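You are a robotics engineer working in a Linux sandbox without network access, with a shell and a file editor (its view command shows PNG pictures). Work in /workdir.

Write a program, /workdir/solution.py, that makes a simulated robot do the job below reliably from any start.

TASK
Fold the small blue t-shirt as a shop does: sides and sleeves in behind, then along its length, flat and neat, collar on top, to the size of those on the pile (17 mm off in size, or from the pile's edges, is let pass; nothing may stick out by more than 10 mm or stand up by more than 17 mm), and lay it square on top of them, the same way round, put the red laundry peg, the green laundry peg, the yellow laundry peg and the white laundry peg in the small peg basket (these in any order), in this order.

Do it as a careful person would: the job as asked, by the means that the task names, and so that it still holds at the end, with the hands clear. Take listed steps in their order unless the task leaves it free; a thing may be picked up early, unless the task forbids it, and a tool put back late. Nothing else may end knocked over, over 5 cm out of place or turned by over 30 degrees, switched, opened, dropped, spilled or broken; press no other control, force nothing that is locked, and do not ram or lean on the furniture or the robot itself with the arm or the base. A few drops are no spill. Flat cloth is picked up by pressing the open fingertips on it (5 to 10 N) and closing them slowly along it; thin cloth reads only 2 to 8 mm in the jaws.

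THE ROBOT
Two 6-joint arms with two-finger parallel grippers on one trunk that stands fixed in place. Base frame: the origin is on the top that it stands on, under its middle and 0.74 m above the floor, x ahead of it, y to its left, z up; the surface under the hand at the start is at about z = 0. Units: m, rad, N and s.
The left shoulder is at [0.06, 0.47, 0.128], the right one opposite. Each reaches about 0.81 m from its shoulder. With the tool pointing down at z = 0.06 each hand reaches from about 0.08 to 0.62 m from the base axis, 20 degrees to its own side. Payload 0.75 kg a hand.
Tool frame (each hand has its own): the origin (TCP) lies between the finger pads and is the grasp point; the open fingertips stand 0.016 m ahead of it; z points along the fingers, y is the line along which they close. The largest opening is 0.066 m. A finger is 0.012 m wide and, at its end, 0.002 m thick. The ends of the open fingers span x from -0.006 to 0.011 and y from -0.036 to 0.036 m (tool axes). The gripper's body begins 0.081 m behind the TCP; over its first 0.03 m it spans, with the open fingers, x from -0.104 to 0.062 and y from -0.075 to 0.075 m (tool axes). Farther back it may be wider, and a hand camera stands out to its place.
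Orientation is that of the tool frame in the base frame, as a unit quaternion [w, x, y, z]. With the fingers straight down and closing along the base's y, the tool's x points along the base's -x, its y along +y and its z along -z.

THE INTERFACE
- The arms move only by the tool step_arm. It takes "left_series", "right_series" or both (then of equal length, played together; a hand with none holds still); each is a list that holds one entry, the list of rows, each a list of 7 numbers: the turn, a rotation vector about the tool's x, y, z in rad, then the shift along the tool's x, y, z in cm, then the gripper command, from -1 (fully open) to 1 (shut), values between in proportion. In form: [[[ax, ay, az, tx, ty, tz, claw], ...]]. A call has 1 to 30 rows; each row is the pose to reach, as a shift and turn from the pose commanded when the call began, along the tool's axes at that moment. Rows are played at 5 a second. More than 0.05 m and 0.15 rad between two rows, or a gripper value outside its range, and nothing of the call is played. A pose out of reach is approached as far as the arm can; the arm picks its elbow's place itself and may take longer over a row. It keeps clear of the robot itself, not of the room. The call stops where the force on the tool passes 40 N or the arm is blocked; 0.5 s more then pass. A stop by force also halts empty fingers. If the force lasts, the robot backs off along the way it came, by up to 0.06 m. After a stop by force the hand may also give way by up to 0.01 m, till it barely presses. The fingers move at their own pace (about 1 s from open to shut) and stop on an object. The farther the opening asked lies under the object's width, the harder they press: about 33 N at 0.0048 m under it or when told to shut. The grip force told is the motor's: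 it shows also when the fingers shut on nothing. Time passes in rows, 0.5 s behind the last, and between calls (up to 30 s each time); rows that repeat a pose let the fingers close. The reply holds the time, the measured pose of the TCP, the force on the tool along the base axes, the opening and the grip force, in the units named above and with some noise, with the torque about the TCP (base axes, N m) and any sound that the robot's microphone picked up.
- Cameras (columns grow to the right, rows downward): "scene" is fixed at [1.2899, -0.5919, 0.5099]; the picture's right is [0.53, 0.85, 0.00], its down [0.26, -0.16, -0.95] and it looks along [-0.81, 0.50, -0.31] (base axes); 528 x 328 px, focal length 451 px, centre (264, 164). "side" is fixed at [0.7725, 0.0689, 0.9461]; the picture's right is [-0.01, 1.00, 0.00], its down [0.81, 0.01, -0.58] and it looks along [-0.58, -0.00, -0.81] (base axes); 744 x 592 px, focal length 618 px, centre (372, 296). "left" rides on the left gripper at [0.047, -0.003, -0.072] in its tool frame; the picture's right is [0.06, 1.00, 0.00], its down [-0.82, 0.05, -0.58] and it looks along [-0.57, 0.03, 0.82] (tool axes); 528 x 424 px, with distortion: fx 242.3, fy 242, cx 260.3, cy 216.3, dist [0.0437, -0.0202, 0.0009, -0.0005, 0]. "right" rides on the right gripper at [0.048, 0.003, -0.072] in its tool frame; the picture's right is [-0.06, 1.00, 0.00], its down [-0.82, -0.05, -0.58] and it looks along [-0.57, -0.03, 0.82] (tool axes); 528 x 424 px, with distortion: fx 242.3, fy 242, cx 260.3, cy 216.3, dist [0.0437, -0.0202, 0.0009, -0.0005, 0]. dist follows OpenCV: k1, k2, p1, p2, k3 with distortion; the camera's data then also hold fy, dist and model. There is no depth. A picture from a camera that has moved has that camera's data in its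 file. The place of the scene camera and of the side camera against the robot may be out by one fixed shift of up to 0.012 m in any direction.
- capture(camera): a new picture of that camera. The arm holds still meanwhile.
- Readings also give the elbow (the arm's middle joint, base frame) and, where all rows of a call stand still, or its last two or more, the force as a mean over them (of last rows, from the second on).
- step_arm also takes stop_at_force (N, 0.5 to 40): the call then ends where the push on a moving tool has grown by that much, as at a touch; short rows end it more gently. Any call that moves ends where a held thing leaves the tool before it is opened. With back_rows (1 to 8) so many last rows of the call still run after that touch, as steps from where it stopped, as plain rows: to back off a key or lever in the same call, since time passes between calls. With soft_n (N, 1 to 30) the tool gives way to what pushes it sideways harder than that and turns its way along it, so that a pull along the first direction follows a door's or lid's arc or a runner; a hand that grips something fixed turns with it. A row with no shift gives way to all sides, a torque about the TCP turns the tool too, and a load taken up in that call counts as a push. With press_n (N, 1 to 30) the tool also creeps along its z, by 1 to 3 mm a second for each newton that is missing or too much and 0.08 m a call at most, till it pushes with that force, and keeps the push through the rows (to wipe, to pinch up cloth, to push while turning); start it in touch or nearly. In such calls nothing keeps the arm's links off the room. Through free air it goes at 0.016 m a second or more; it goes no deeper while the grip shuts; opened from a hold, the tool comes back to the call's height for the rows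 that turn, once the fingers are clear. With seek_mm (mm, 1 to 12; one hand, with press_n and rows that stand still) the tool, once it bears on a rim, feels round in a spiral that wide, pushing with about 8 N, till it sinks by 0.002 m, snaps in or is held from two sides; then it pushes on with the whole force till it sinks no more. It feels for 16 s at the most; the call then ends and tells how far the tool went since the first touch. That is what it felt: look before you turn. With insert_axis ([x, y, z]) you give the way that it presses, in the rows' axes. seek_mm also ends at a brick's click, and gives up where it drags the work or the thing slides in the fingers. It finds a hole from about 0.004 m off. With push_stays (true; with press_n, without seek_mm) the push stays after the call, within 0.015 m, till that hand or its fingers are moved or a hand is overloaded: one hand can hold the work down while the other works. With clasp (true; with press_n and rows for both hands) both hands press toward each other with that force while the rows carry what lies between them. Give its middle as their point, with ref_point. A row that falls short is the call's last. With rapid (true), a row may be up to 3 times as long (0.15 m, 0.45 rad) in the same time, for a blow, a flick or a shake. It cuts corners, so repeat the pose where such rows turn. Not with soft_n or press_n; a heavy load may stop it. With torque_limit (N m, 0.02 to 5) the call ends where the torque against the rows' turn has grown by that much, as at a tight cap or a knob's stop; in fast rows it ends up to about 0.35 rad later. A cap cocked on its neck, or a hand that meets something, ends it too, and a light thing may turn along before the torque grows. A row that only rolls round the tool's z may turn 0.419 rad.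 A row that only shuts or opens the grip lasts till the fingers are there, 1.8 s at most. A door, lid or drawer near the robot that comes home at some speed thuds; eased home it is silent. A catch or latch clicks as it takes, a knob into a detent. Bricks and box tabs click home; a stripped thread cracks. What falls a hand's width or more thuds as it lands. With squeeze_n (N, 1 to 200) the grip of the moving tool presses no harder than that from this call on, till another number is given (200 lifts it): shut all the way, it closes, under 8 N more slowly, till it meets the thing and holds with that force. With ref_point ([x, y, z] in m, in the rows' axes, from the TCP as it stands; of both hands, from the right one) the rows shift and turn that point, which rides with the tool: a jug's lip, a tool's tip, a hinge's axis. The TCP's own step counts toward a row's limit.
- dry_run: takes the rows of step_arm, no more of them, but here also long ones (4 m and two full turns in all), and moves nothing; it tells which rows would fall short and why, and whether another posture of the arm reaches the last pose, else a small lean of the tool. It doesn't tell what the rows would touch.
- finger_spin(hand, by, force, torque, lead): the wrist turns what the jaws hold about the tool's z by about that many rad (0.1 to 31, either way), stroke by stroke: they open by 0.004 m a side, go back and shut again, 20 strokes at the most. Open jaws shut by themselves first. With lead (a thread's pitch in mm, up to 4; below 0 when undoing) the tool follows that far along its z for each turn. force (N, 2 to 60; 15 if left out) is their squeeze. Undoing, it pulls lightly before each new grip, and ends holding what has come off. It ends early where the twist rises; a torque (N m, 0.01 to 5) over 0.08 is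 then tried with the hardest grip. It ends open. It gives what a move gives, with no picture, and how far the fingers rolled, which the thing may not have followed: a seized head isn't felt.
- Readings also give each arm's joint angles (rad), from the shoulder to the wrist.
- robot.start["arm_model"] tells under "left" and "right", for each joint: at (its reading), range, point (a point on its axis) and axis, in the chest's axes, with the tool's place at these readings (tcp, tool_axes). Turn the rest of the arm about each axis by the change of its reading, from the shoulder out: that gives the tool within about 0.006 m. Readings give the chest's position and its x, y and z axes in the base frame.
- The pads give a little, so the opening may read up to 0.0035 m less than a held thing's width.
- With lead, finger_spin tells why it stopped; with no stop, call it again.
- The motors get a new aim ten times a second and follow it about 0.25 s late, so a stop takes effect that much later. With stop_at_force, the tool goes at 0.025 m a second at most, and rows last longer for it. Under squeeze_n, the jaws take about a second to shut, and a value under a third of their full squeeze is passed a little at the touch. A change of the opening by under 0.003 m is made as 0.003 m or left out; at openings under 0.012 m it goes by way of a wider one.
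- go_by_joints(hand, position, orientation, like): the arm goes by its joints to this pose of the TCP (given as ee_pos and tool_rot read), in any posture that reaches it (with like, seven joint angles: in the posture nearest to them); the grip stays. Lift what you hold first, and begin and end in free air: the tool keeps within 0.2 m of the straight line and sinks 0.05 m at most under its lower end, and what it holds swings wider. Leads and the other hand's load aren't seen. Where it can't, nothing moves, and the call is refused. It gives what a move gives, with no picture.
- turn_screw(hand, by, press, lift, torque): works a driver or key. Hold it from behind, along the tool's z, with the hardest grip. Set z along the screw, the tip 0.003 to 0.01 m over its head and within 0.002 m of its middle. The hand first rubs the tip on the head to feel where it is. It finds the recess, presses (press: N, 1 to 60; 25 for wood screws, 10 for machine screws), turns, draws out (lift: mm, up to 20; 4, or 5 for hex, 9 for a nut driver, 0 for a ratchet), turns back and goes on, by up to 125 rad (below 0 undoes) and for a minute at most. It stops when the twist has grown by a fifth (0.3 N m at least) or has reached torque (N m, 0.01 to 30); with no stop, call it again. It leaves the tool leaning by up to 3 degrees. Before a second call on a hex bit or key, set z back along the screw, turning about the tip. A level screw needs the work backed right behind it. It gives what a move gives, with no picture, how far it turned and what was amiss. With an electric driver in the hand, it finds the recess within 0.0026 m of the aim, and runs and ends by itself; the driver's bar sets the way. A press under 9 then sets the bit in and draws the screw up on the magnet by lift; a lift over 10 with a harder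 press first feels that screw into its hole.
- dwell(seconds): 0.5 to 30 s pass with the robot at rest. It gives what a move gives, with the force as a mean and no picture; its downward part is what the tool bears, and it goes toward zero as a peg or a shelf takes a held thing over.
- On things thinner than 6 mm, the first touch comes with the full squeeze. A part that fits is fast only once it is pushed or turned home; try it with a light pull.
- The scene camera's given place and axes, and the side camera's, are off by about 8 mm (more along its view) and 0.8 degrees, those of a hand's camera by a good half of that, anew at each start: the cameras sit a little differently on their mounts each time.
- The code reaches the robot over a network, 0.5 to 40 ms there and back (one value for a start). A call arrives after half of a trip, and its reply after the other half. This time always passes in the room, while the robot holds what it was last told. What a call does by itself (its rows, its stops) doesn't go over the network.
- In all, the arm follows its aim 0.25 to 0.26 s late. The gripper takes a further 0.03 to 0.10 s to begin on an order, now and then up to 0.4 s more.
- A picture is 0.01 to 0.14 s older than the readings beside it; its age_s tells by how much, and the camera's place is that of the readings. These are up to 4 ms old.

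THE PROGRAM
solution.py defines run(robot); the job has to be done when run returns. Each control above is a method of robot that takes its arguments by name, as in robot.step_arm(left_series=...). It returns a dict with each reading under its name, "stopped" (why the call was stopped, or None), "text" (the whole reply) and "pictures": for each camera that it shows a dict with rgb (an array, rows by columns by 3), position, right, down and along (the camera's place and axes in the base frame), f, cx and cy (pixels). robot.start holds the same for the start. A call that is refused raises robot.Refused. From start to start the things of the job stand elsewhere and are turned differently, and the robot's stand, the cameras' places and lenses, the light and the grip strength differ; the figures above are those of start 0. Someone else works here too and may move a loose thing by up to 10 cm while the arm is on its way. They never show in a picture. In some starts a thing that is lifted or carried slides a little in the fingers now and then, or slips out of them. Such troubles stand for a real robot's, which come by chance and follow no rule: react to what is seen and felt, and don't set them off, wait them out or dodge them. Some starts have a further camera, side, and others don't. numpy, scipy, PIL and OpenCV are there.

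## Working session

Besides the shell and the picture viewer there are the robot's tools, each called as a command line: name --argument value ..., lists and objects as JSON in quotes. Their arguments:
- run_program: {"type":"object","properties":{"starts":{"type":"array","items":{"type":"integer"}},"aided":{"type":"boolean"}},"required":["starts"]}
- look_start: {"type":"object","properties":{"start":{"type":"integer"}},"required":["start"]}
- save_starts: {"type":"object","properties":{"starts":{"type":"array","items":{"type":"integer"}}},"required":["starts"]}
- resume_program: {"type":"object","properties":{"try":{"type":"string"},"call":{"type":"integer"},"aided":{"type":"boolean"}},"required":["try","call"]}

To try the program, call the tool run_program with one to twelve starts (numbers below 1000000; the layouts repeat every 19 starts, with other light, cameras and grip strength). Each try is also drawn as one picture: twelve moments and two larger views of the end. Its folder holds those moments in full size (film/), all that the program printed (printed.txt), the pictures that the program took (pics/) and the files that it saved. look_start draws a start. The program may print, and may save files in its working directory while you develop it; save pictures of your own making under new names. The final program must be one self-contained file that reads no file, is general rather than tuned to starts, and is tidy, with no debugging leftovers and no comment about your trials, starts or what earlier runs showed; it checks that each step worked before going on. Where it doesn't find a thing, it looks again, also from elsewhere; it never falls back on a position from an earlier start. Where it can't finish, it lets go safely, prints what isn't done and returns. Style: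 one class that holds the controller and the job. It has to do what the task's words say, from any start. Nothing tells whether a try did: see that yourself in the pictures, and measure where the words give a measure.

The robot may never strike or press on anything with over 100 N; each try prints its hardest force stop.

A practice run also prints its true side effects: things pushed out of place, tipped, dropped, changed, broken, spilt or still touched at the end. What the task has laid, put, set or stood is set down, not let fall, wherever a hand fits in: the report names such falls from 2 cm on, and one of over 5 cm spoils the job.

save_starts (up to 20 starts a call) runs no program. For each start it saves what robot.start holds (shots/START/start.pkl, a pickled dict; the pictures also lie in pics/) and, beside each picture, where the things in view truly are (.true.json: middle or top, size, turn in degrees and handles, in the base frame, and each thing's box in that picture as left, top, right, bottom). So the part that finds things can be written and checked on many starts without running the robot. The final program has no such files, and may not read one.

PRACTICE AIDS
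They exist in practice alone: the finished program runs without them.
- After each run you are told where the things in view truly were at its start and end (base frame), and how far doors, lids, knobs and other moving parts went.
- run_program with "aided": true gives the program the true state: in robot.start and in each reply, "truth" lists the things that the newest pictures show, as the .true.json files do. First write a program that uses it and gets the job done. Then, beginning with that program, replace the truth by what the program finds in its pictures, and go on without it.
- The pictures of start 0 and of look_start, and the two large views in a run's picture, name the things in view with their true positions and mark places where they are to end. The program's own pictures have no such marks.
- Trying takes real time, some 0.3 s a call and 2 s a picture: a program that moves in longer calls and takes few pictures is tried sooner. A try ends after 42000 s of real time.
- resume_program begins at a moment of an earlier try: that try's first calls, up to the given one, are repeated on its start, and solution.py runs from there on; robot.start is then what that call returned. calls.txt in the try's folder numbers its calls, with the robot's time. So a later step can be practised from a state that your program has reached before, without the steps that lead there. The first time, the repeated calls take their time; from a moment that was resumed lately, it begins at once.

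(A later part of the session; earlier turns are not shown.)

View /workdir/dev/a.png

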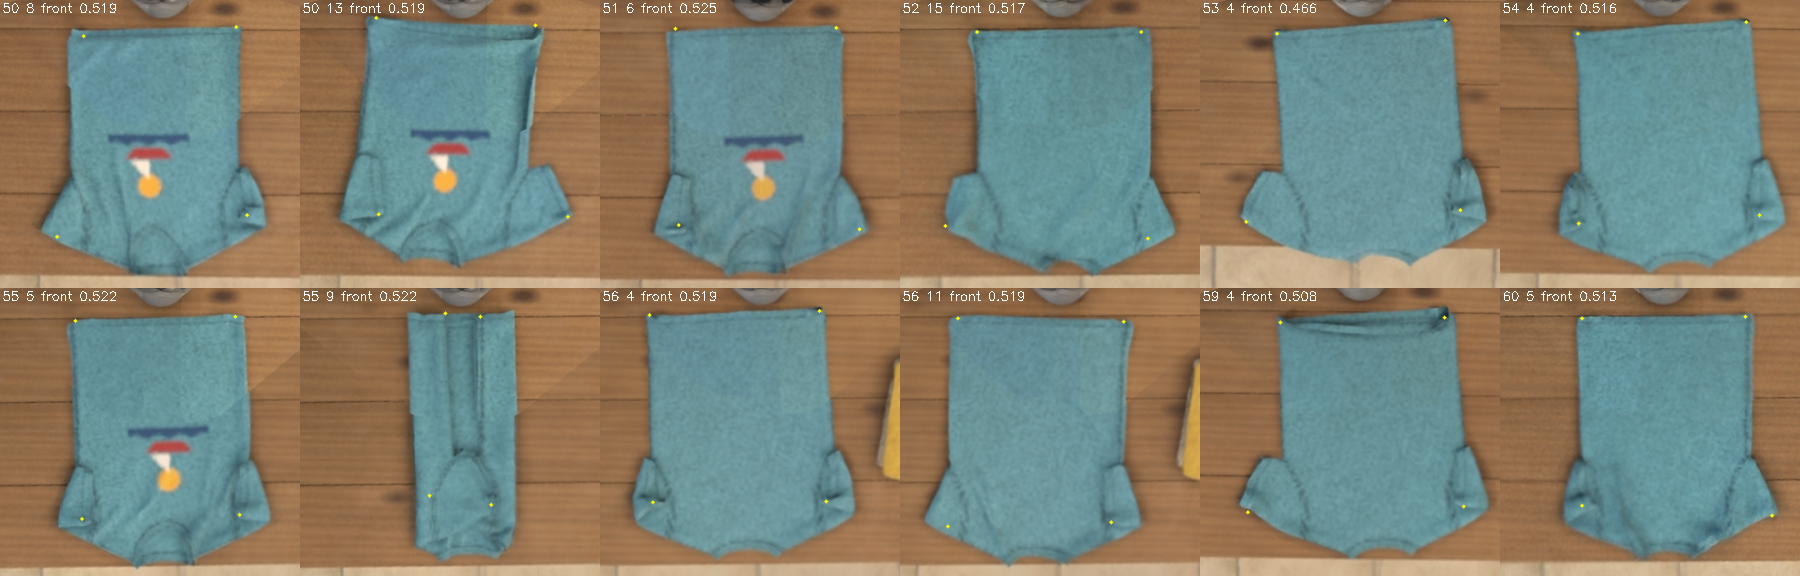

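```bash
cd /workdir; ls; ls dev dev/parts; wc -l dev/parts/*; cat solution.py
```

```text
dev
pics
runs
shots
solution.py
start0
dev:
__pycache__
a.png
b.png
ba.py
ba_005_start0.pkl
ba_005_start19.pkl
ba_005_start3.pkl
ba_005_start38.pkl
ba_005_start6.pkl
core.py
core_old.py
d22.pkl
devx.py
devx_old.py
ed.py
ex.py
fake.py
g.py
lib.py
m.py
mk.sh
mont.py
off.py
parts
rec.py
t.py
t1.py
t2.py
t3.py
t4.py
t5.py
t6.py
t7.py
t8.py
t9.py
v.py
w.py

dev/parts:
a_geo.py
b_vis.py
c_ctl.py
d_job.py
  315 dev/parts/a_geo.py
  381 dev/parts/b_vis.py
  246 dev/parts/c_ctl.py
  424 dev/parts/d_job.py
 1366 total
import sys; sys.path.insert(0,'/workdir/dev')
from devx import *
class X(Dev):
    stepwise=None
    def follow(s,*steps,**k):
        if s.stepwise and len(steps)==7:
            for i,g in enumerate(((0,),(1,2),(3,4),(5,6))): super().follow(*[steps[j] for j in g],**k); s.snap(f'{s.stepwise}{i}')
        else: super().follow(*steps,**k)
    def fold_length(s):
        s.stepwise='L'; super().fold_length(); s.stepwise=None
        f,size=s.see_packet(); s.stand_by(RIGHT); s.close_views('packet',f[2])
        if s.start%3==0:
            for t in (.06,-.06):
                s.touch_down({LEFT:easy_pose(LEFT,at(on(f,-size[0]/2+.045,t),.012),heading(f[0])-90)},.03,8); s.follow({LEFT:(None,)},hold=3,trimmed=True); s.follow(s.moved([LEFT],.08*UP),trimmed=True)
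            s.close_views('patted',f[2])
    def lift_onto_pile(s):
        super().lift_onto_pile(); s.close_views('stack',s.pile[2])
def run(robot):
    c=X(robot); c.slide=c.start%2==1; c.by_edge=c.start//2%2==1
    if c.slide: c.turn_grips=(.045,.405)
    def job(): c.calibrate(); c.make_room(); c.fold_shirt()
    c.go(job)
```

```bash
cd /workdir; cat dev/parts/a_geo.py; cat dev/parts/c_ctl.py
```

```text
"""Fold the blue t-shirt, lay it on the pile, then put the pegs in the basket."""

from contextlib import suppress

import cv2
import numpy as np
from scipy import ndimage
from scipy.spatial.transform import Rotation as Rot

# The robot. Hand positions are those of the fingertips; angles are in degrees, joints in radians.
LEFT, RIGHT = "left", "right"
HANDS = (LEFT, RIGHT)
SIDE = {LEFT: 1, RIGHT: -1}
SHOULDER = {h: np.array([0.06, 0.47 * SIDE[h], 0.128]) for h in HANDS}
FINGERTIP = 0.016
UPPER_ARM, FOREARM, HAND_LENGTH = 0.306, 0.300, 0.1997 + FINGERTIP
FRICTION = np.array([0.004, 0.015, 0.008, 0.003, 0.004, 0.006])  # how far each joint trails
SAG = np.array([0, 0.008, 0.004, 0, 0.008, 0])
STIFFNESS = 2500  # N/m at the fingertips
FULL_OPENING = 0.066
MOST_ROLL = 125
MAST_RADIUS = 0.03
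HAND_BALLS = np.array([[0, 0.055, -0.11, 0.026], [0, -0.055, -0.11, 0.026], [-0.075, 0, -0.115, 0.034],
                       [0.045, 0, -0.10, 0.02], [0, 0, -0.12, 0.04], [0, 0, -0.17, 0.04], [0, 0, -0.216, 0.04]])
UP = np.array([0.0, 0.0, 1.0])
DOWN = Rot.from_matrix(np.diag([-1.0, 1.0, -1.0]))

# Poses for looking, as x, y, z, roll and outward lean of the left hand; the right hand mirrors them.
OVERLOOK = (0.27, 0.20, 0.44, 158, 44)
STAND_BY = (0.30, 0.36, 0.265, 0, 0)
TOUR = ((0.30, 0.22, 0.265, 0, 0), (0.25, 0.25, 0.175, -20, -12), (0.28, 0.18, 0.185, -80, 10),
        (0.33, 0.35, 0.285, -150, 20), (0.245, 0.175, 0.385, -158, 32), (0.36, 0.20, 0.185, -158, 10),
        (0.38, 0.42, 0.245, -60, 0), (0.30, 0.18, 0.285, 70, 10), (0.34, 0.15, 0.175, 100, 15),
        (0.255, 0.165, 0.225, 158, 35), (0.30, 0.34, 0.345, 158, 25), (0.245, 0.195, 0.405, 158, 32))

# The top view of the table: rows run along x, columns along y.
CELL = 0.0015
MAP_X = np.arange(-0.20, 0.68, CELL)
MAP_Y = np.arange(-0.66, 0.78, CELL)
WOOD = np.array([150.0, 110.0, 75.0])  # every picture is balanced so that the table has this colour
WICKER = np.array([153.0, 116.0, 66.0])

# The shirt, measured along it from the hem (s) and across it from its middle (t).
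HALF_SHIRT = np.array([(0, 0.158), (0.26, 0.158), (0.25, 0.18), (0.335, 0.232), (0.39, 0.15), (0.436, 0.05)])
SHIRT = np.vstack([HALF_SHIRT, [(0.428, 0)], HALF_SHIRT[::-1] * (1, -1)])
SHIRT_LENGTH = 0.436
PILE_SIZE, PILE_TOP, PILE_EDGE = np.array([0.229, 0.189]), 0.042, 0.033
PACKET_SIZE = np.array([0.224, 0.184])

# How it is handled.
MOST_MOVES = 20
BITE = 0.024  # how much of an edge a pinch takes
FOLD_LINE = 0.092
FOLD_BULGE, LENGTH_SLACK = 0.003, 0.045  # the cloth that the rounding of the folds uses up
TURN_GRIPS = (0.05, 0.375)
SHOULDER_GRIP = 0.392
BALANCE = 0.097  # from the fold to the folded shirt's centre of mass
SCOOP, OVERSHOOT = 0.032, 0.015

# Pegs and basket, and where they wait while the shirt needs the room.
PEG_LENGTH, PEG_WIDTH, PEG_TOP = 0.076, 0.016, 0.013
PEG_COLOURS = {"red": (0.88, -0.22), "green": (-0.3, -0.53), "yellow": (0.25, -0.92), "white": (0.06, -0.11)}
PEG_LIMIT = -0.372
BASKET_RADIUS, BASKET_TOP, BASKET_FLOOR = 0.093, 0.05, 0.006
BASKET_PARK, BASKET_LANE = np.array([-0.08, -0.21]), np.array([0.06, -0.21])


class Hitch(Exception):
    """A step has not worked; it may when tried again."""


class Spoilt(Hitch):
    """The folding has to start afresh."""


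# ---------------------------------------------------------------- geometry

def unit(v):
    return np.asarray(v, float) / max(np.linalg.norm(v), 1e-9)


def heading(v):
    return np.degrees(np.arctan2(v[1], v[0]))


def direction(degrees):
    return np.stack([np.cos(np.radians(degrees)), np.sin(np.radians(degrees))], -1)


def wrap(degrees, period=360):
    return (degrees + period / 2) % period - period / 2


def at(xy, z):
    return np.array([xy[0], xy[1], z], float)


def frame_of(origin, angle, mirror=1):
    """A frame on the table: its rows are the two axes and the origin."""
    return np.array([direction(angle), mirror * direction(angle + 90), origin])


def on(frame, s, t):
    return np.multiply.outer(s, frame[0]) + np.multiply.outer(t, frame[1]) + frame[2]


def local(frame, xy):
    return (xy - frame[2]) @ frame[:2].T


def corners(frame, size):
    return on(frame, *(np.array([[1, 1, -1, -1], [1, -1, -1, 1]]) * size[:, None] / 2))


def rotated(v, angle):
    return v @ frame_of((0, 0), angle)[:2]


def bearing(hand, p):
    """Heading of a point as seen from the hand's shoulder."""
    return heading(np.asarray(p[:2]) - SHOULDER[hand][:2])


def tool(yaw, lean=(0, 0)):
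    """Fingers down and closing across `yaw`, then pointed aside by the vector `lean`."""
    tilt = np.asarray(lean, float) @ [[0, -1, 0], [1, 0, 0]]
    return Rot.from_rotvec(tilt, degrees=True) * Rot.from_rotvec(np.multiply.outer(yaw, UP), degrees=True) * DOWN


def attitude(rot):
    """The yaw and the lean that `tool` makes this rotation from."""
    z = rot.apply(UP)
    lean = np.degrees(np.arccos(np.clip(-z[2], -1, 1))) * unit(z[:2])
    return (tool(0, lean).inv() * rot).as_rotvec(degrees=True)[2] * -1, lean


def stance_of(hand, p, rot):
    """Roll, outward lean and sideways lean against the arm's own plane."""
    own, (yaw, lean) = bearing(hand, p), attitude(rot)
    return np.array([wrap(yaw - own), *local(frame_of((0, 0), own), lean)])


def from_stance(hand, p, stance):
    own = bearing(hand, p)
    return tool(own + stance[0], on(frame_of((0, 0), own), stance[1], stance[2]))


def joints_of(hand, p, rot):
    """The six joint angles of one or many poses, and the wrist's distance from the shoulder."""
    w = p - HAND_LENGTH * rot.apply(UP) - SHOULDER[hand]
    span = np.linalg.norm(w, axis=-1)
    d = np.clip(span, 0.05, UPPER_ARM + FOREARM - 1e-4)
    waist, rise = np.arctan2(w[..., 1], w[..., 0]), np.arctan2(w[..., 2], np.hypot(w[..., 0], w[..., 1]))
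    upper = rise + np.arccos((d * d + UPPER_ARM ** 2 - FOREARM ** 2) / (2 * d * UPPER_ARM))
    fore = rise - np.arccos((d * d + FOREARM ** 2 - UPPER_ARM ** 2) / (2 * d * FOREARM))
    m = (Rot.from_euler("ZY", np.stack([waist, -fore], -1)).inv() * rot * Rot.from_euler("y", -np.pi / 2)).as_matrix()
    twist, roll = np.arctan2(m[..., 1, 0], -m[..., 2, 0]), np.arctan2(m[..., 0, 1], m[..., 0, 2])
    return np.stack([waist, upper, fore - upper, twist, np.arccos(np.clip(m[..., 0, 0], -1, 1)), roll], -1), span


def pose_of(hand, q):
    """The pose for one or many sets of joint angles."""
    waist, upper, elbow, twist, pitch, roll = np.asarray(q).T
    fore = upper + elbow
    r = UPPER_ARM * np.cos(upper) + FOREARM * np.cos(fore)
    z = UPPER_ARM * np.sin(upper) + FOREARM * np.sin(fore)
    rot = (Rot.from_euler("ZY", np.stack([waist, -fore], -1))
           * Rot.from_euler("XYX", np.stack([twist, pitch, roll], -1)) * Rot.from_euler("y", np.pi / 2))
    wrist = SHOULDER[hand] + np.stack([r * np.cos(waist), r * np.sin(waist), z], -1)
    return wrist + HAND_LENGTH * rot.apply(UP), rot


def offset_pose(hand, p, rot, offsets):
    """The pose that results when the joints are turned on by small offsets."""
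    q = joints_of(hand, p, rot)[0]
    moved, turned = pose_of(hand, q + offsets)
    return p + moved - pose_of(hand, q)[0], turned


def balls_of(p, rot):
    """Centres of the balls that stand for the hand's bulk."""
    return p + np.einsum("...ij,bj->...bi", rot.as_matrix(), HAND_BALLS[:, :3])


def strain(hand, p, rots):
    """By about how many metres poses exceed the arm's reach or come too near mast and table."""
    q, span = joints_of(hand, p, rots)
    balls, radii = balls_of(p, rots), HAND_BALLS[:, 3]
    wrist, shoulder = balls[..., -1, :2], SHOULDER[hand][:2]
    share = np.clip(-(wrist - shoulder) @ shoulder / ((wrist - shoulder) ** 2).sum(-1), 0, 1)
    excess = [span - 0.575, 0.2 - span, 0.1 * (0.3 - q[..., 4]), 0.1 * (q[..., 4] - 2.05),
              0.1 * (abs(q[..., 3]) - 1.35), 0.1 * (abs(q[..., 5]) - 2.5), 0.1 * (q[..., 1] - 2.2),
              (radii + MAST_RADIUS + 0.015 - np.hypot(balls[..., 0], balls[..., 1])).max(-1),
              0.045 + MAST_RADIUS - np.linalg.norm(shoulder + share[..., None] * (wrist - shoulder), axis=-1),
              (radii + np.where(balls[..., 0] - radii < 0.015, BASKET_TOP + 0.008, 0.002) - balls[..., 2]).max(-1)]
    return np.maximum(excess, 0).sum(0)


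def easy_pose(hand, p, yaw=None, lean=(0, 0)):
    """The pose at p nearest to the wanted yaw and lean that the arm can take."""
    p, own = np.asarray(p, float), bearing(hand, p)
    yaw = own + (0 if yaw is None else np.clip(wrap(yaw - own), -MOST_ROLL, MOST_ROLL))
    if not strain(hand, p, tool(yaw, lean)):
        return p, tool(yaw, lean)
    turn, size, way = (a.ravel() for a in np.meshgrid([0, -20, 20, -45, 45], np.arange(0, 91, 5), np.arange(0, 360, 20)))
    rots = tool(np.clip(yaw + turn, own - MOST_ROLL, own + MOST_ROLL), lean + size[:, None] * direction(own + way))
    return p, rots[int(np.argmin(size + 1.2 * abs(turn) + 5000 * strain(hand, p, rots)))]


def level_pose(hand, spot, yaw, leeway, lean=0):
    """A pose that sets both fingertips level on a spot of the table, turned by no more than
    `leeway` from `yaw` and leaned about the closing line; None if the arm has none."""
    turn, tilt = (a.ravel() for a in np.meshgrid(np.linspace(-leeway, leeway, 13), np.arange(-30, 51, 4)))
    rots = tool(yaw + turn, tilt[:, None] * direction(yaw + turn))
    excess = strain(hand, at(spot, 0.008), rots) + (abs(wrap(yaw + turn - bearing(hand, spot))) > MOST_ROLL)
    best = int(np.argmin(abs(tilt - lean) + abs(turn) + 1e5 * excess))
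    return None if excess[best] else (touching(spot, rots[best]), rots[best])


def touching(spot, rot, z=0.0):
    """The hand's position when the fingertips' lowest edge lies on a spot."""
    edge = rot.apply([1, 0, 0])
    return at(spot, z) - edge * np.clip(0.0025 - 0.06 * edge[2], -0.006, 0.011)


def claw(opening):
    return float(np.clip(1 - 2 * opening / FULL_OPENING, -1, 1))



def viewpoint(hand, x, y, z, roll, lean):
    p = np.array([x, y * SIDE[hand], z])
    return p, from_stance(hand, p, (roll * SIDE[hand], lean, 0)), FULL_OPENING


def rows_to(begin, step, speed, turn):
    """Rows from `begin` to the goals of one step, all hands arriving together."""
    end = {h: [old if new is None else new for old, new in zip(begin[h], (*step.get(h, ()), None, None, None))] for h in begin}
    stances = {h: (stance_of(h, *begin[h][:2]), stance_of(h, *end[h][:2])) for h in begin}

    def between(h, f):
        p = begin[h][0] + f * (end[h][0] - begin[h][0])
        rot = from_stance(h, p, stances[h][0] + f * (stances[h][1] - stances[h][0]))
        return p, rot, begin[h][2] + f * (end[h][2] - begin[h][2]) if step.get("ramp") else end[h][2]

    count = max(step.get("rows", 1), *(int(np.ceil(np.linalg.norm(end[h][0] - begin[h][0]) / speed - 0.01)) for h in begin))
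    while True:
        rows = [{h: between(h, k / count) for h in begin} for k in range(count + 1)]
        widest = max((a[h][1].inv() * b[h][1]).magnitude() for h in begin for a, b in zip(rows, rows[1:]))
        if widest <= turn:
            return rows[1:]
        count = max(count + 1, int(count * widest / turn))


def split(last, row, scale):
    """The row, in as many parts as the limit on a row's length asks for."""
    turns = {h: (last[h][1].inv() * row[h][1]).as_rotvec() for h in row}
    size = max(max(np.linalg.norm(row[h][0] - last[h][0]) / 0.047, np.linalg.norm(turns[h]) / 0.145) for h in row)
    count = max(1, int(np.ceil(size / scale)))
    return [{h: (last[h][0] + f * (row[h][0] - last[h][0]), last[h][1] * Rot.from_rotvec(f * turns[h]), row[h][2])
             for h in row} for f in np.arange(1, count + 1) / count]


def fit_lag(senses, lags):
    """For each joint, the part of its lag that goes with the sense of its last move, and the steady part."""
    return np.array([np.linalg.solve([[s @ s + 1, s.sum()], [s.sum(), len(s) + 1]], [s @ d, d.sum()])
                     for s, d in zip(senses, lags)]).T


def towing_path(start, side, last, last_side):
    """Positions, headings and leans for a hand that tows the folded shirt by its side: along a
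    curve that brings it in line with the pile, up over the pile's edge, and down to `last`."""
    length, straight = 0.14, 0.09
    a, d = start - length * side, last - (length + straight) * last_side
    b, c = a + 0.4 * np.linalg.norm(d - a) * side, d - 0.3 * np.linalg.norm(d - a) * last_side
    path = []
    for f in np.linspace(0.1, 1, 10):
        way = unit((1 - f) ** 2 * (b - a) + 2 * f * (1 - f) * (c - b) + f * f * (d - c))
        path.append(((1 - f) ** 3 * a + 3 * f * (1 - f) * ((1 - f) * b + f * c) + f ** 3 * d + length * way, way))
    path += [(last - left * last_side, last_side) for left in (0.05, 0.03, 0.012, 0)]
    heights = np.array([(0, 0.056), (0.012, 0.08), (0.03, 0.105), (0.05, 0.115), (0.12, 0.12), (0.21, 0.10), (0.30, 0.03)])
    return [(at(xy, np.interp((last - xy) @ last_side, *heights.T)), way, 35 + 7 * k / len(path)) for k, (xy, way) in enumerate(path)]


def bar(middle, angle):
    """Points along a peg."""
    return middle + np.linspace(-0.5, 0.5, 9)[:, None] * PEG_LENGTH * direction(angle)


def free_place(bars, front):
    """A place and heading at the table's right end that keeps a finger's room from these pegs."""
    for y, angle, margin in ((-0.475, 90, 0.03), (-0.395, 0, 0.055)):
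        for x in np.arange(0.24, front - margin, 0.005):
            spot = np.array([x, y])
            if np.linalg.norm(bar(spot, angle)[:, None] - np.vstack(bars), axis=2).min() > 0.035:
                return spot, angle
    raise Hitch("there is no room to lay a peg aside")


def peg_pose(spot, angle):
    """The right hand's pose for taking a peg."""
    own = bearing(RIGHT, spot)
    yaw = own + wrap(angle - own, 180)
    p, rot = easy_pose(RIGHT, at(spot, 0.005), yaw)
    return p + 0.012 * abs(rot.apply([0, 1, 0])[2]) * UP, rot


def turned_to(spot, rot, angle):
    """The right hand's rotation turned about the upright by an angle, or by half a turn
    more or less where that suits the arm better."""
    rots = Rot.from_rotvec(np.outer(angle + np.array([0, 180]), UP), degrees=True) * rot
    p = at(spot, 0.02)
    return rots[int(np.argmin(abs(joints_of(RIGHT, p, rots)[0][:, 5]) + 100 * strain(RIGHT, p, rots)))]


class ShirtFolder:
    """Drives the two arms and does the job with them."""

    def __init__(self, robot):
        self.robot = robot
        self.reading = dict(robot.start)
        self.errors = {h: np.zeros(12) for h in HANDS}
        self.friction = {h: FRICTION for h in HANDS}
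        self.sag = {h: SAG for h in HANDS}
        self.opening = {h: self.width(h) for h in HANDS}
        self.sent, self.aim, self.trim, self.joints, self.slack = {}, {}, {}, {}, {}
        self.gains, self.clear, self.stowed, self.deeper = {}, {}, [], 0
        self.front = self.table = self.pile = self.middle_y = self.collar = self.basket = self.basket_home = None
        for hand in HANDS:
            self.resync(hand)

    # ------------------------------------------------------------- readings

    def call(self, name, **arguments):
        reply = getattr(self.robot, name)(**arguments)
        self.reading.update(reply)
        return reply

    def read_pose(self, hand):
        w, x, y, z = self.reading[hand + "_tool_rot"]
        rot = Rot.from_quat([x, y, z, w])
        return self.reading[hand + "_ee_pos"] + FINGERTIP * rot.apply(UP), rot

    def pose(self, hand):
        """Where the fingertips truly are, as far as the calibration tells."""
        return offset_pose(hand, *self.read_pose(hand), self.errors[hand][:6])

    def width(self, hand):
        return self.reading[hand + "_gripper_width"]

    def load(self, hand):
        return self.reading[hand + "_ft_force"][2]

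    def holds(self, hand):
        return self.opening[hand] == 0 and self.width(hand) > 0.0005

    def check_grip(self, *hands):
        if not all(self.holds(h) for h in hands):
            raise Hitch("the fingers are empty")

    def resync(self, hand):
        """Command the pose that the hand has, so that later rows start from a known one."""
        self.sent[hand], self.aim[hand] = self.read_pose(hand), self.pose(hand)
        self.joints[hand] = joints_of(hand, *self.aim[hand])[0]
        self.trim[hand], self.slack[hand] = np.zeros(6), np.zeros(6)
        with suppress(self.robot.Refused):
            self.call("go_by_joints", hand=hand, position=list(self.reading[hand + "_ee_pos"]),
                      orientation=list(self.reading[hand + "_tool_rot"]), like=list(self.reading[hand + "_joint angles"]))

    # --------------------------------------------------------------- motion

    def follow(self, *steps, speed=0.036, hold=0, trimmed=False, **options):
        """Play steps, each {hand: (position, rotation, opening)}; what is None or left out stays.
        A step may also give its own "speed", its least number of "rows", and "ramp" for fingers
        that move along with it. With `trimmed`, the misses noted by `note_miss` are made up for."""
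        hands = [h for h in HANDS if any(h in step for step in steps)]
        scale = 3 if options.get("rapid") else 1
        rows = [{h: (*self.aim[h], self.opening[h]) for h in hands}]
        for step in steps:
            rows += rows_to(rows[-1], step, step.get("speed", speed), 0.11 * scale)
        for h in hands:
            self.trim[h] *= trimmed
            self.aim[h] = rows[-1][h][:2]
        commands = [{h: self.sent[h] for h in hands}]
        for row in rows[1:] + rows[-1:] * hold:
            commands += split(commands[-1], {h: (*self.command_for(h, *row[h][:2]), row[h][2]) for h in hands}, scale)
        del commands[0]
        while commands:
            far = [any((self.sent[h][1].inv() * row[h][1]).magnitude() > 2.6 for h in hands) for row in commands[:30]]
            count = (far + [True]).index(True)
            self.send(commands[:count], options)
            del commands[:count]

    def send(self, commands, options):
        series = {h: [] for h in commands[0]}
        for row in commands:
            for h, (to, turned, opening) in row.items():
                p, rot = self.sent[h]
                shift = rot.inv().apply(to - FINGERTIP * turned.apply(UP) - p) + FINGERTIP * UP
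                series[h].append([*(rot.inv() * turned).as_rotvec().tolist(), *(100 * shift).tolist(), claw(opening)])
        reply = self.call("step_arm", **{h + "_series": [rows] for h, rows in series.items()}, **options)
        for h, (to, turned, opening) in commands[-1].items():
            self.sent[h], self.opening[h] = (to, turned), opening
        if reply["stopped"] or "out of reach" in reply["text"]:
            short = max(np.linalg.norm(self.sent[h][0] - self.read_pose(h)[0]) for h in series)
            aims = dict(self.aim)
            for h in series:
                self.resync(h)
            if reply["stopped"] or short > 0.03:
                self.opening.update({h: 0 if self.reading[h + "_gripper_force"] > 5 else self.width(h) for h in series})
                raise Hitch(f"the move ended early ({reply['stopped'] or 'out of reach'})")
            self.aim = aims

    def command_for(self, hand, p, rot):
        """The command that brings the hand to a pose despite joint offsets, sag and friction."""
        p, rot = p + self.trim[hand][:3], Rot.from_rotvec(self.trim[hand][3:]) * rot
        q, limit = joints_of(hand, p, rot)[0], self.friction[hand]
        self.slack[hand] = np.clip(self.slack[hand] + 3 * (q - self.joints[hand]), -limit, limit)
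        self.joints[hand] = q
        return offset_pose(hand, p, rot, self.slack[hand] + self.sag[hand] - self.errors[hand][:6])

    def note_miss(self, hands):
        """Note by how much each hand has missed its aim, for the trimmed moves that follow."""
        for h in hands:
            (p, rot), (now, turned) = self.aim[h], self.pose(h)
            miss = np.r_[p - now, (rot * turned.inv()).as_rotvec()]
            self.trim[h] = np.clip(self.trim[h] + miss, *np.outer([-1, 1], [0.02] * 3 + [0.05] * 3))

    def moved(self, hands, shift, opening=None):
        """A step that shifts hands from where they are aimed."""
        return {h: (self.aim[h][0] + shift, None, opening) for h in hands}

    def travel(self, goals, hold=1):
        """Take empty hands quickly through free air, rising first where they are low."""
        rises = {h: (at(self.aim[h][0] - 0.05 * self.aim[h][1].apply(UP), 0.12),) for h in goals if self.aim[h][0][2] < 0.085}
        self.follow(*([rises] if rises else []), goals, speed=0.07, hold=hold, rapid=True)

    def touch_down(self, poses, opening, force):
        """Set the open fingertips on the table at these poses, pressing with about this force."""
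        self.travel({h: (p + 0.03 * UP - rot.apply(0.065 * UP), rot, opening) for h, (p, rot) in poses.items()}, hold=0)
        self.follow({h: (p + 0.03 * UP,) for h, (p, _) in poses.items()}, speed=0.025, hold=1)
        self.note_miss(poses)
        free = {h: self.load(h) for h in poses}
        self.follow(self.moved(poses, -0.03 * UP), speed=0.015, trimmed=True)
        for _ in range(3):
            lack = {h: force - (self.load(h) - free[h]) for h in poses}
            if max(lack.values()) < 0.4 * force:
                break
            self.follow({h: (self.aim[h][0] - UP * np.clip(lack[h] / STIFFNESS, 0, 0.004),) for h in poses}, trimmed=True)

    def pinch(self, grips, opening=0.034):
        """Pinch up the cloth at {hand: (position, rotation, side)}. With a side, the finger
        opposite it stays on the spot and the other sweeps the cloth's edge in from that side."""
        sweeps = {}
        for h, (_, rot, side) in grips.items():
            line = rot.apply([0, 1, 0])
            sweeps[h] = line * np.sign(line[:2] @ side) / 2
        self.touch_down({h: (p + sweeps[h] * opening, rot) for h, (p, rot, _) in grips.items()}, opening, 8)
        spots = {h: self.aim[h][0] - sweeps[h] * opening for h in grips}
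        rows = 4 if any(map(np.any, sweeps.values())) else 1
        self.follow({**{h: (spots[h] + sweeps[h] * 0.013, None, 0.013) for h in grips}, "rows": rows, "ramp": True},
                    {h: (spots[h] + sweeps[h] * 0.004, None, 0) for h in grips},
                    {**{h: (spots[h] + 0.004 * UP,) for h in grips}, "rows": 2},
                    {**{h: (at(spots[h], 0.012),) for h in grips}, "rows": 2}, trimmed=True)
        self.deeper = 0 if all(map(self.holds, grips)) else min(self.deeper + 0.008, 0.016)
        self.check_grip(*grips)

    def release(self, hands, away):
        """Let go of cloth that trails from the fingers, and draw them back from it."""
        self.follow(self.moved(hands, 0.004 * UP, 0.018), {**self.moved(hands, at(0.022 * away, 0.024)), "rows": 2},
                    self.moved(hands, at(0.028 * away, 0.09)), trimmed=True)

    def let_go(self):
        """Bring what the hands hold back over the table, set it down and lift them clear."""
        full = [h for h in HANDS if self.holds(h)]
        if any(self.aim[h][0][0] > self.front - 0.03 for h in full):
            with suppress(Hitch):
                self.follow({h: easy_pose(h, np.clip(self.aim[h][0], (0, -1, 0.1), (0.2, 1, 0.2))) for h in full})
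        high = [h for h in full if self.holds(h) and self.aim[h][0][2] > 0.02]
        if high:
            with suppress(Hitch):
                self.follow({h: easy_pose(h, at(self.aim[h][0], min(self.aim[h][0][2], 0.1)), *attitude(self.aim[h][1])) for h in high})
                self.follow({h: (at(self.aim[h][0], 0.01),) for h in high}, speed=0.01, stop_at_force=15)
        with suppress(Hitch):
            self.follow({h: (self.aim[h][0] + 0.003 * UP, None, max(self.opening[h], self.width(h) + 0.016)) for h in HANDS},
                        {h: (at(self.aim[h][0], max(self.aim[h][0][2], 0.1)),) for h in HANDS})

    def attempt(self, step, *arguments, tries=4):
        """Do a step, and again if it goes wrong."""
        for left in reversed(range(tries)):
            try:
                return step(*arguments)
            except Hitch as hitch:
                print(f"{step.__name__}: {hitch}")
                self.let_go()
                if not left or isinstance(hitch, Spoilt):
                    raise

    # -------------------------------------------------------------- looking

    def capture(self, hand):
        picture = self.call("capture", camera=hand)["pictures"][hand]
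        p, rot = self.read_pose(hand)
        axes = np.stack([picture[k] for k in ("right", "down", "along")], 1)
        view = {k: picture[k] for k in ("rgb", "f", "fy", "cx", "cy", "dist")}
        view.update(hand=hand, joints=joints_of(hand, p, rot)[0], lens=rot.inv().apply(picture["position"] - p),
                    mount=rot.inv().as_matrix() @ axes)
        return view

    def placed(self, view):
        """The view with its camera put where the calibration has it."""
        e = self.errors[view["hand"]]
        p, rot = pose_of(view["hand"], view["joints"] + e[:6])
        return dict(view, position=p + rot.apply(view["lens"] + e[6:9]), clear=self.clear[view["hand"]],
                    axes=(rot * Rot.from_rotvec(e[9:])).as_matrix() @ view["mount"])

    def look(self, hand):
        return balanced(self.placed(self.capture(hand)), self.gains[hand])

    def survey(self):
        """Views of the table from both hands, high above it."""
        self.travel({h: viewpoint(h, *OVERLOOK) for h in HANDS}, hold=2)
        return [self.look(h) for h in HANDS]

    def peek(self, hand, spot, height, yaw=None):
        """A view of one spot from close above it."""
        yaw = bearing(hand, spot) if yaw is None else yaw
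        self.travel({hand: (*easy_pose(hand, at(spot - (0.3 * height - 0.02) * direction(yaw), height), yaw), FULL_OPENING)}, hold=2)
        return self.look(hand)

    def stand_by(self, hand):
        self.travel({hand: viewpoint(hand, *STAND_BY)}, hold=0)

    def calibrate(self):
        """Find each arm's joint offsets, friction and camera mount from overlapping views of the table."""
        views, lags = [], {h: [] for h in HANDS}
        self.travel({h: viewpoint(h, *STAND_BY) for h in HANDS})
        for stop in TOUR:
            self.follow({h: viewpoint(h, *stop) for h in HANDS}, hold=2)
            for h in HANDS:
                views.append(self.capture(h))
                lags[h].append((self.slack[h] / self.friction[h], self.joints[h] - self.errors[h][:6] - views[-1]["joints"]))
        for h in HANDS:
            friction, sag = fit_lag(*np.array(lags[h]).transpose(1, 2, 0))
            self.friction[h], self.sag[h] = np.maximum(self.friction[h] + friction, 0.3 * FRICTION), self.sag[h] + sag
            self.clear[h] = clear_of_fingers([v for v in views if v["hand"] == h])
            self.gains[h] = colour_cast([self.placed(v) for v in views if v["hand"] == h])
        views = [balanced(self.placed(v), self.gains[v["hand"]]) for v in views]
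        errors = np.zeros(24)
        for gate, scales in ((0.11, (40, 20, 10, 5, 3, 2, 2)), (0.04, (3, 2, 1.5, 1, 1, 1))):
            pairs, rays = match_views([self.placed(v) for v in views], gate)
            if len(pairs) < 200:
                raise Hitch("the hand cameras show too little of the table")
            errors, misfit = fit_arms(views, pairs, rays, errors, scales)
            self.errors = dict(zip(HANDS, errors.reshape(2, 12)))
        if misfit > 2:
            raise Hitch("the views do not agree")
        self.aim = {h: self.pose(h) for h in HANDS}
        self.front = front_edge(mosaic([self.placed(v) for v in views], 0))
        self.table = (MAP_X[:, None] < self.front + 0.03) & (MAP_Y > -0.56)
```

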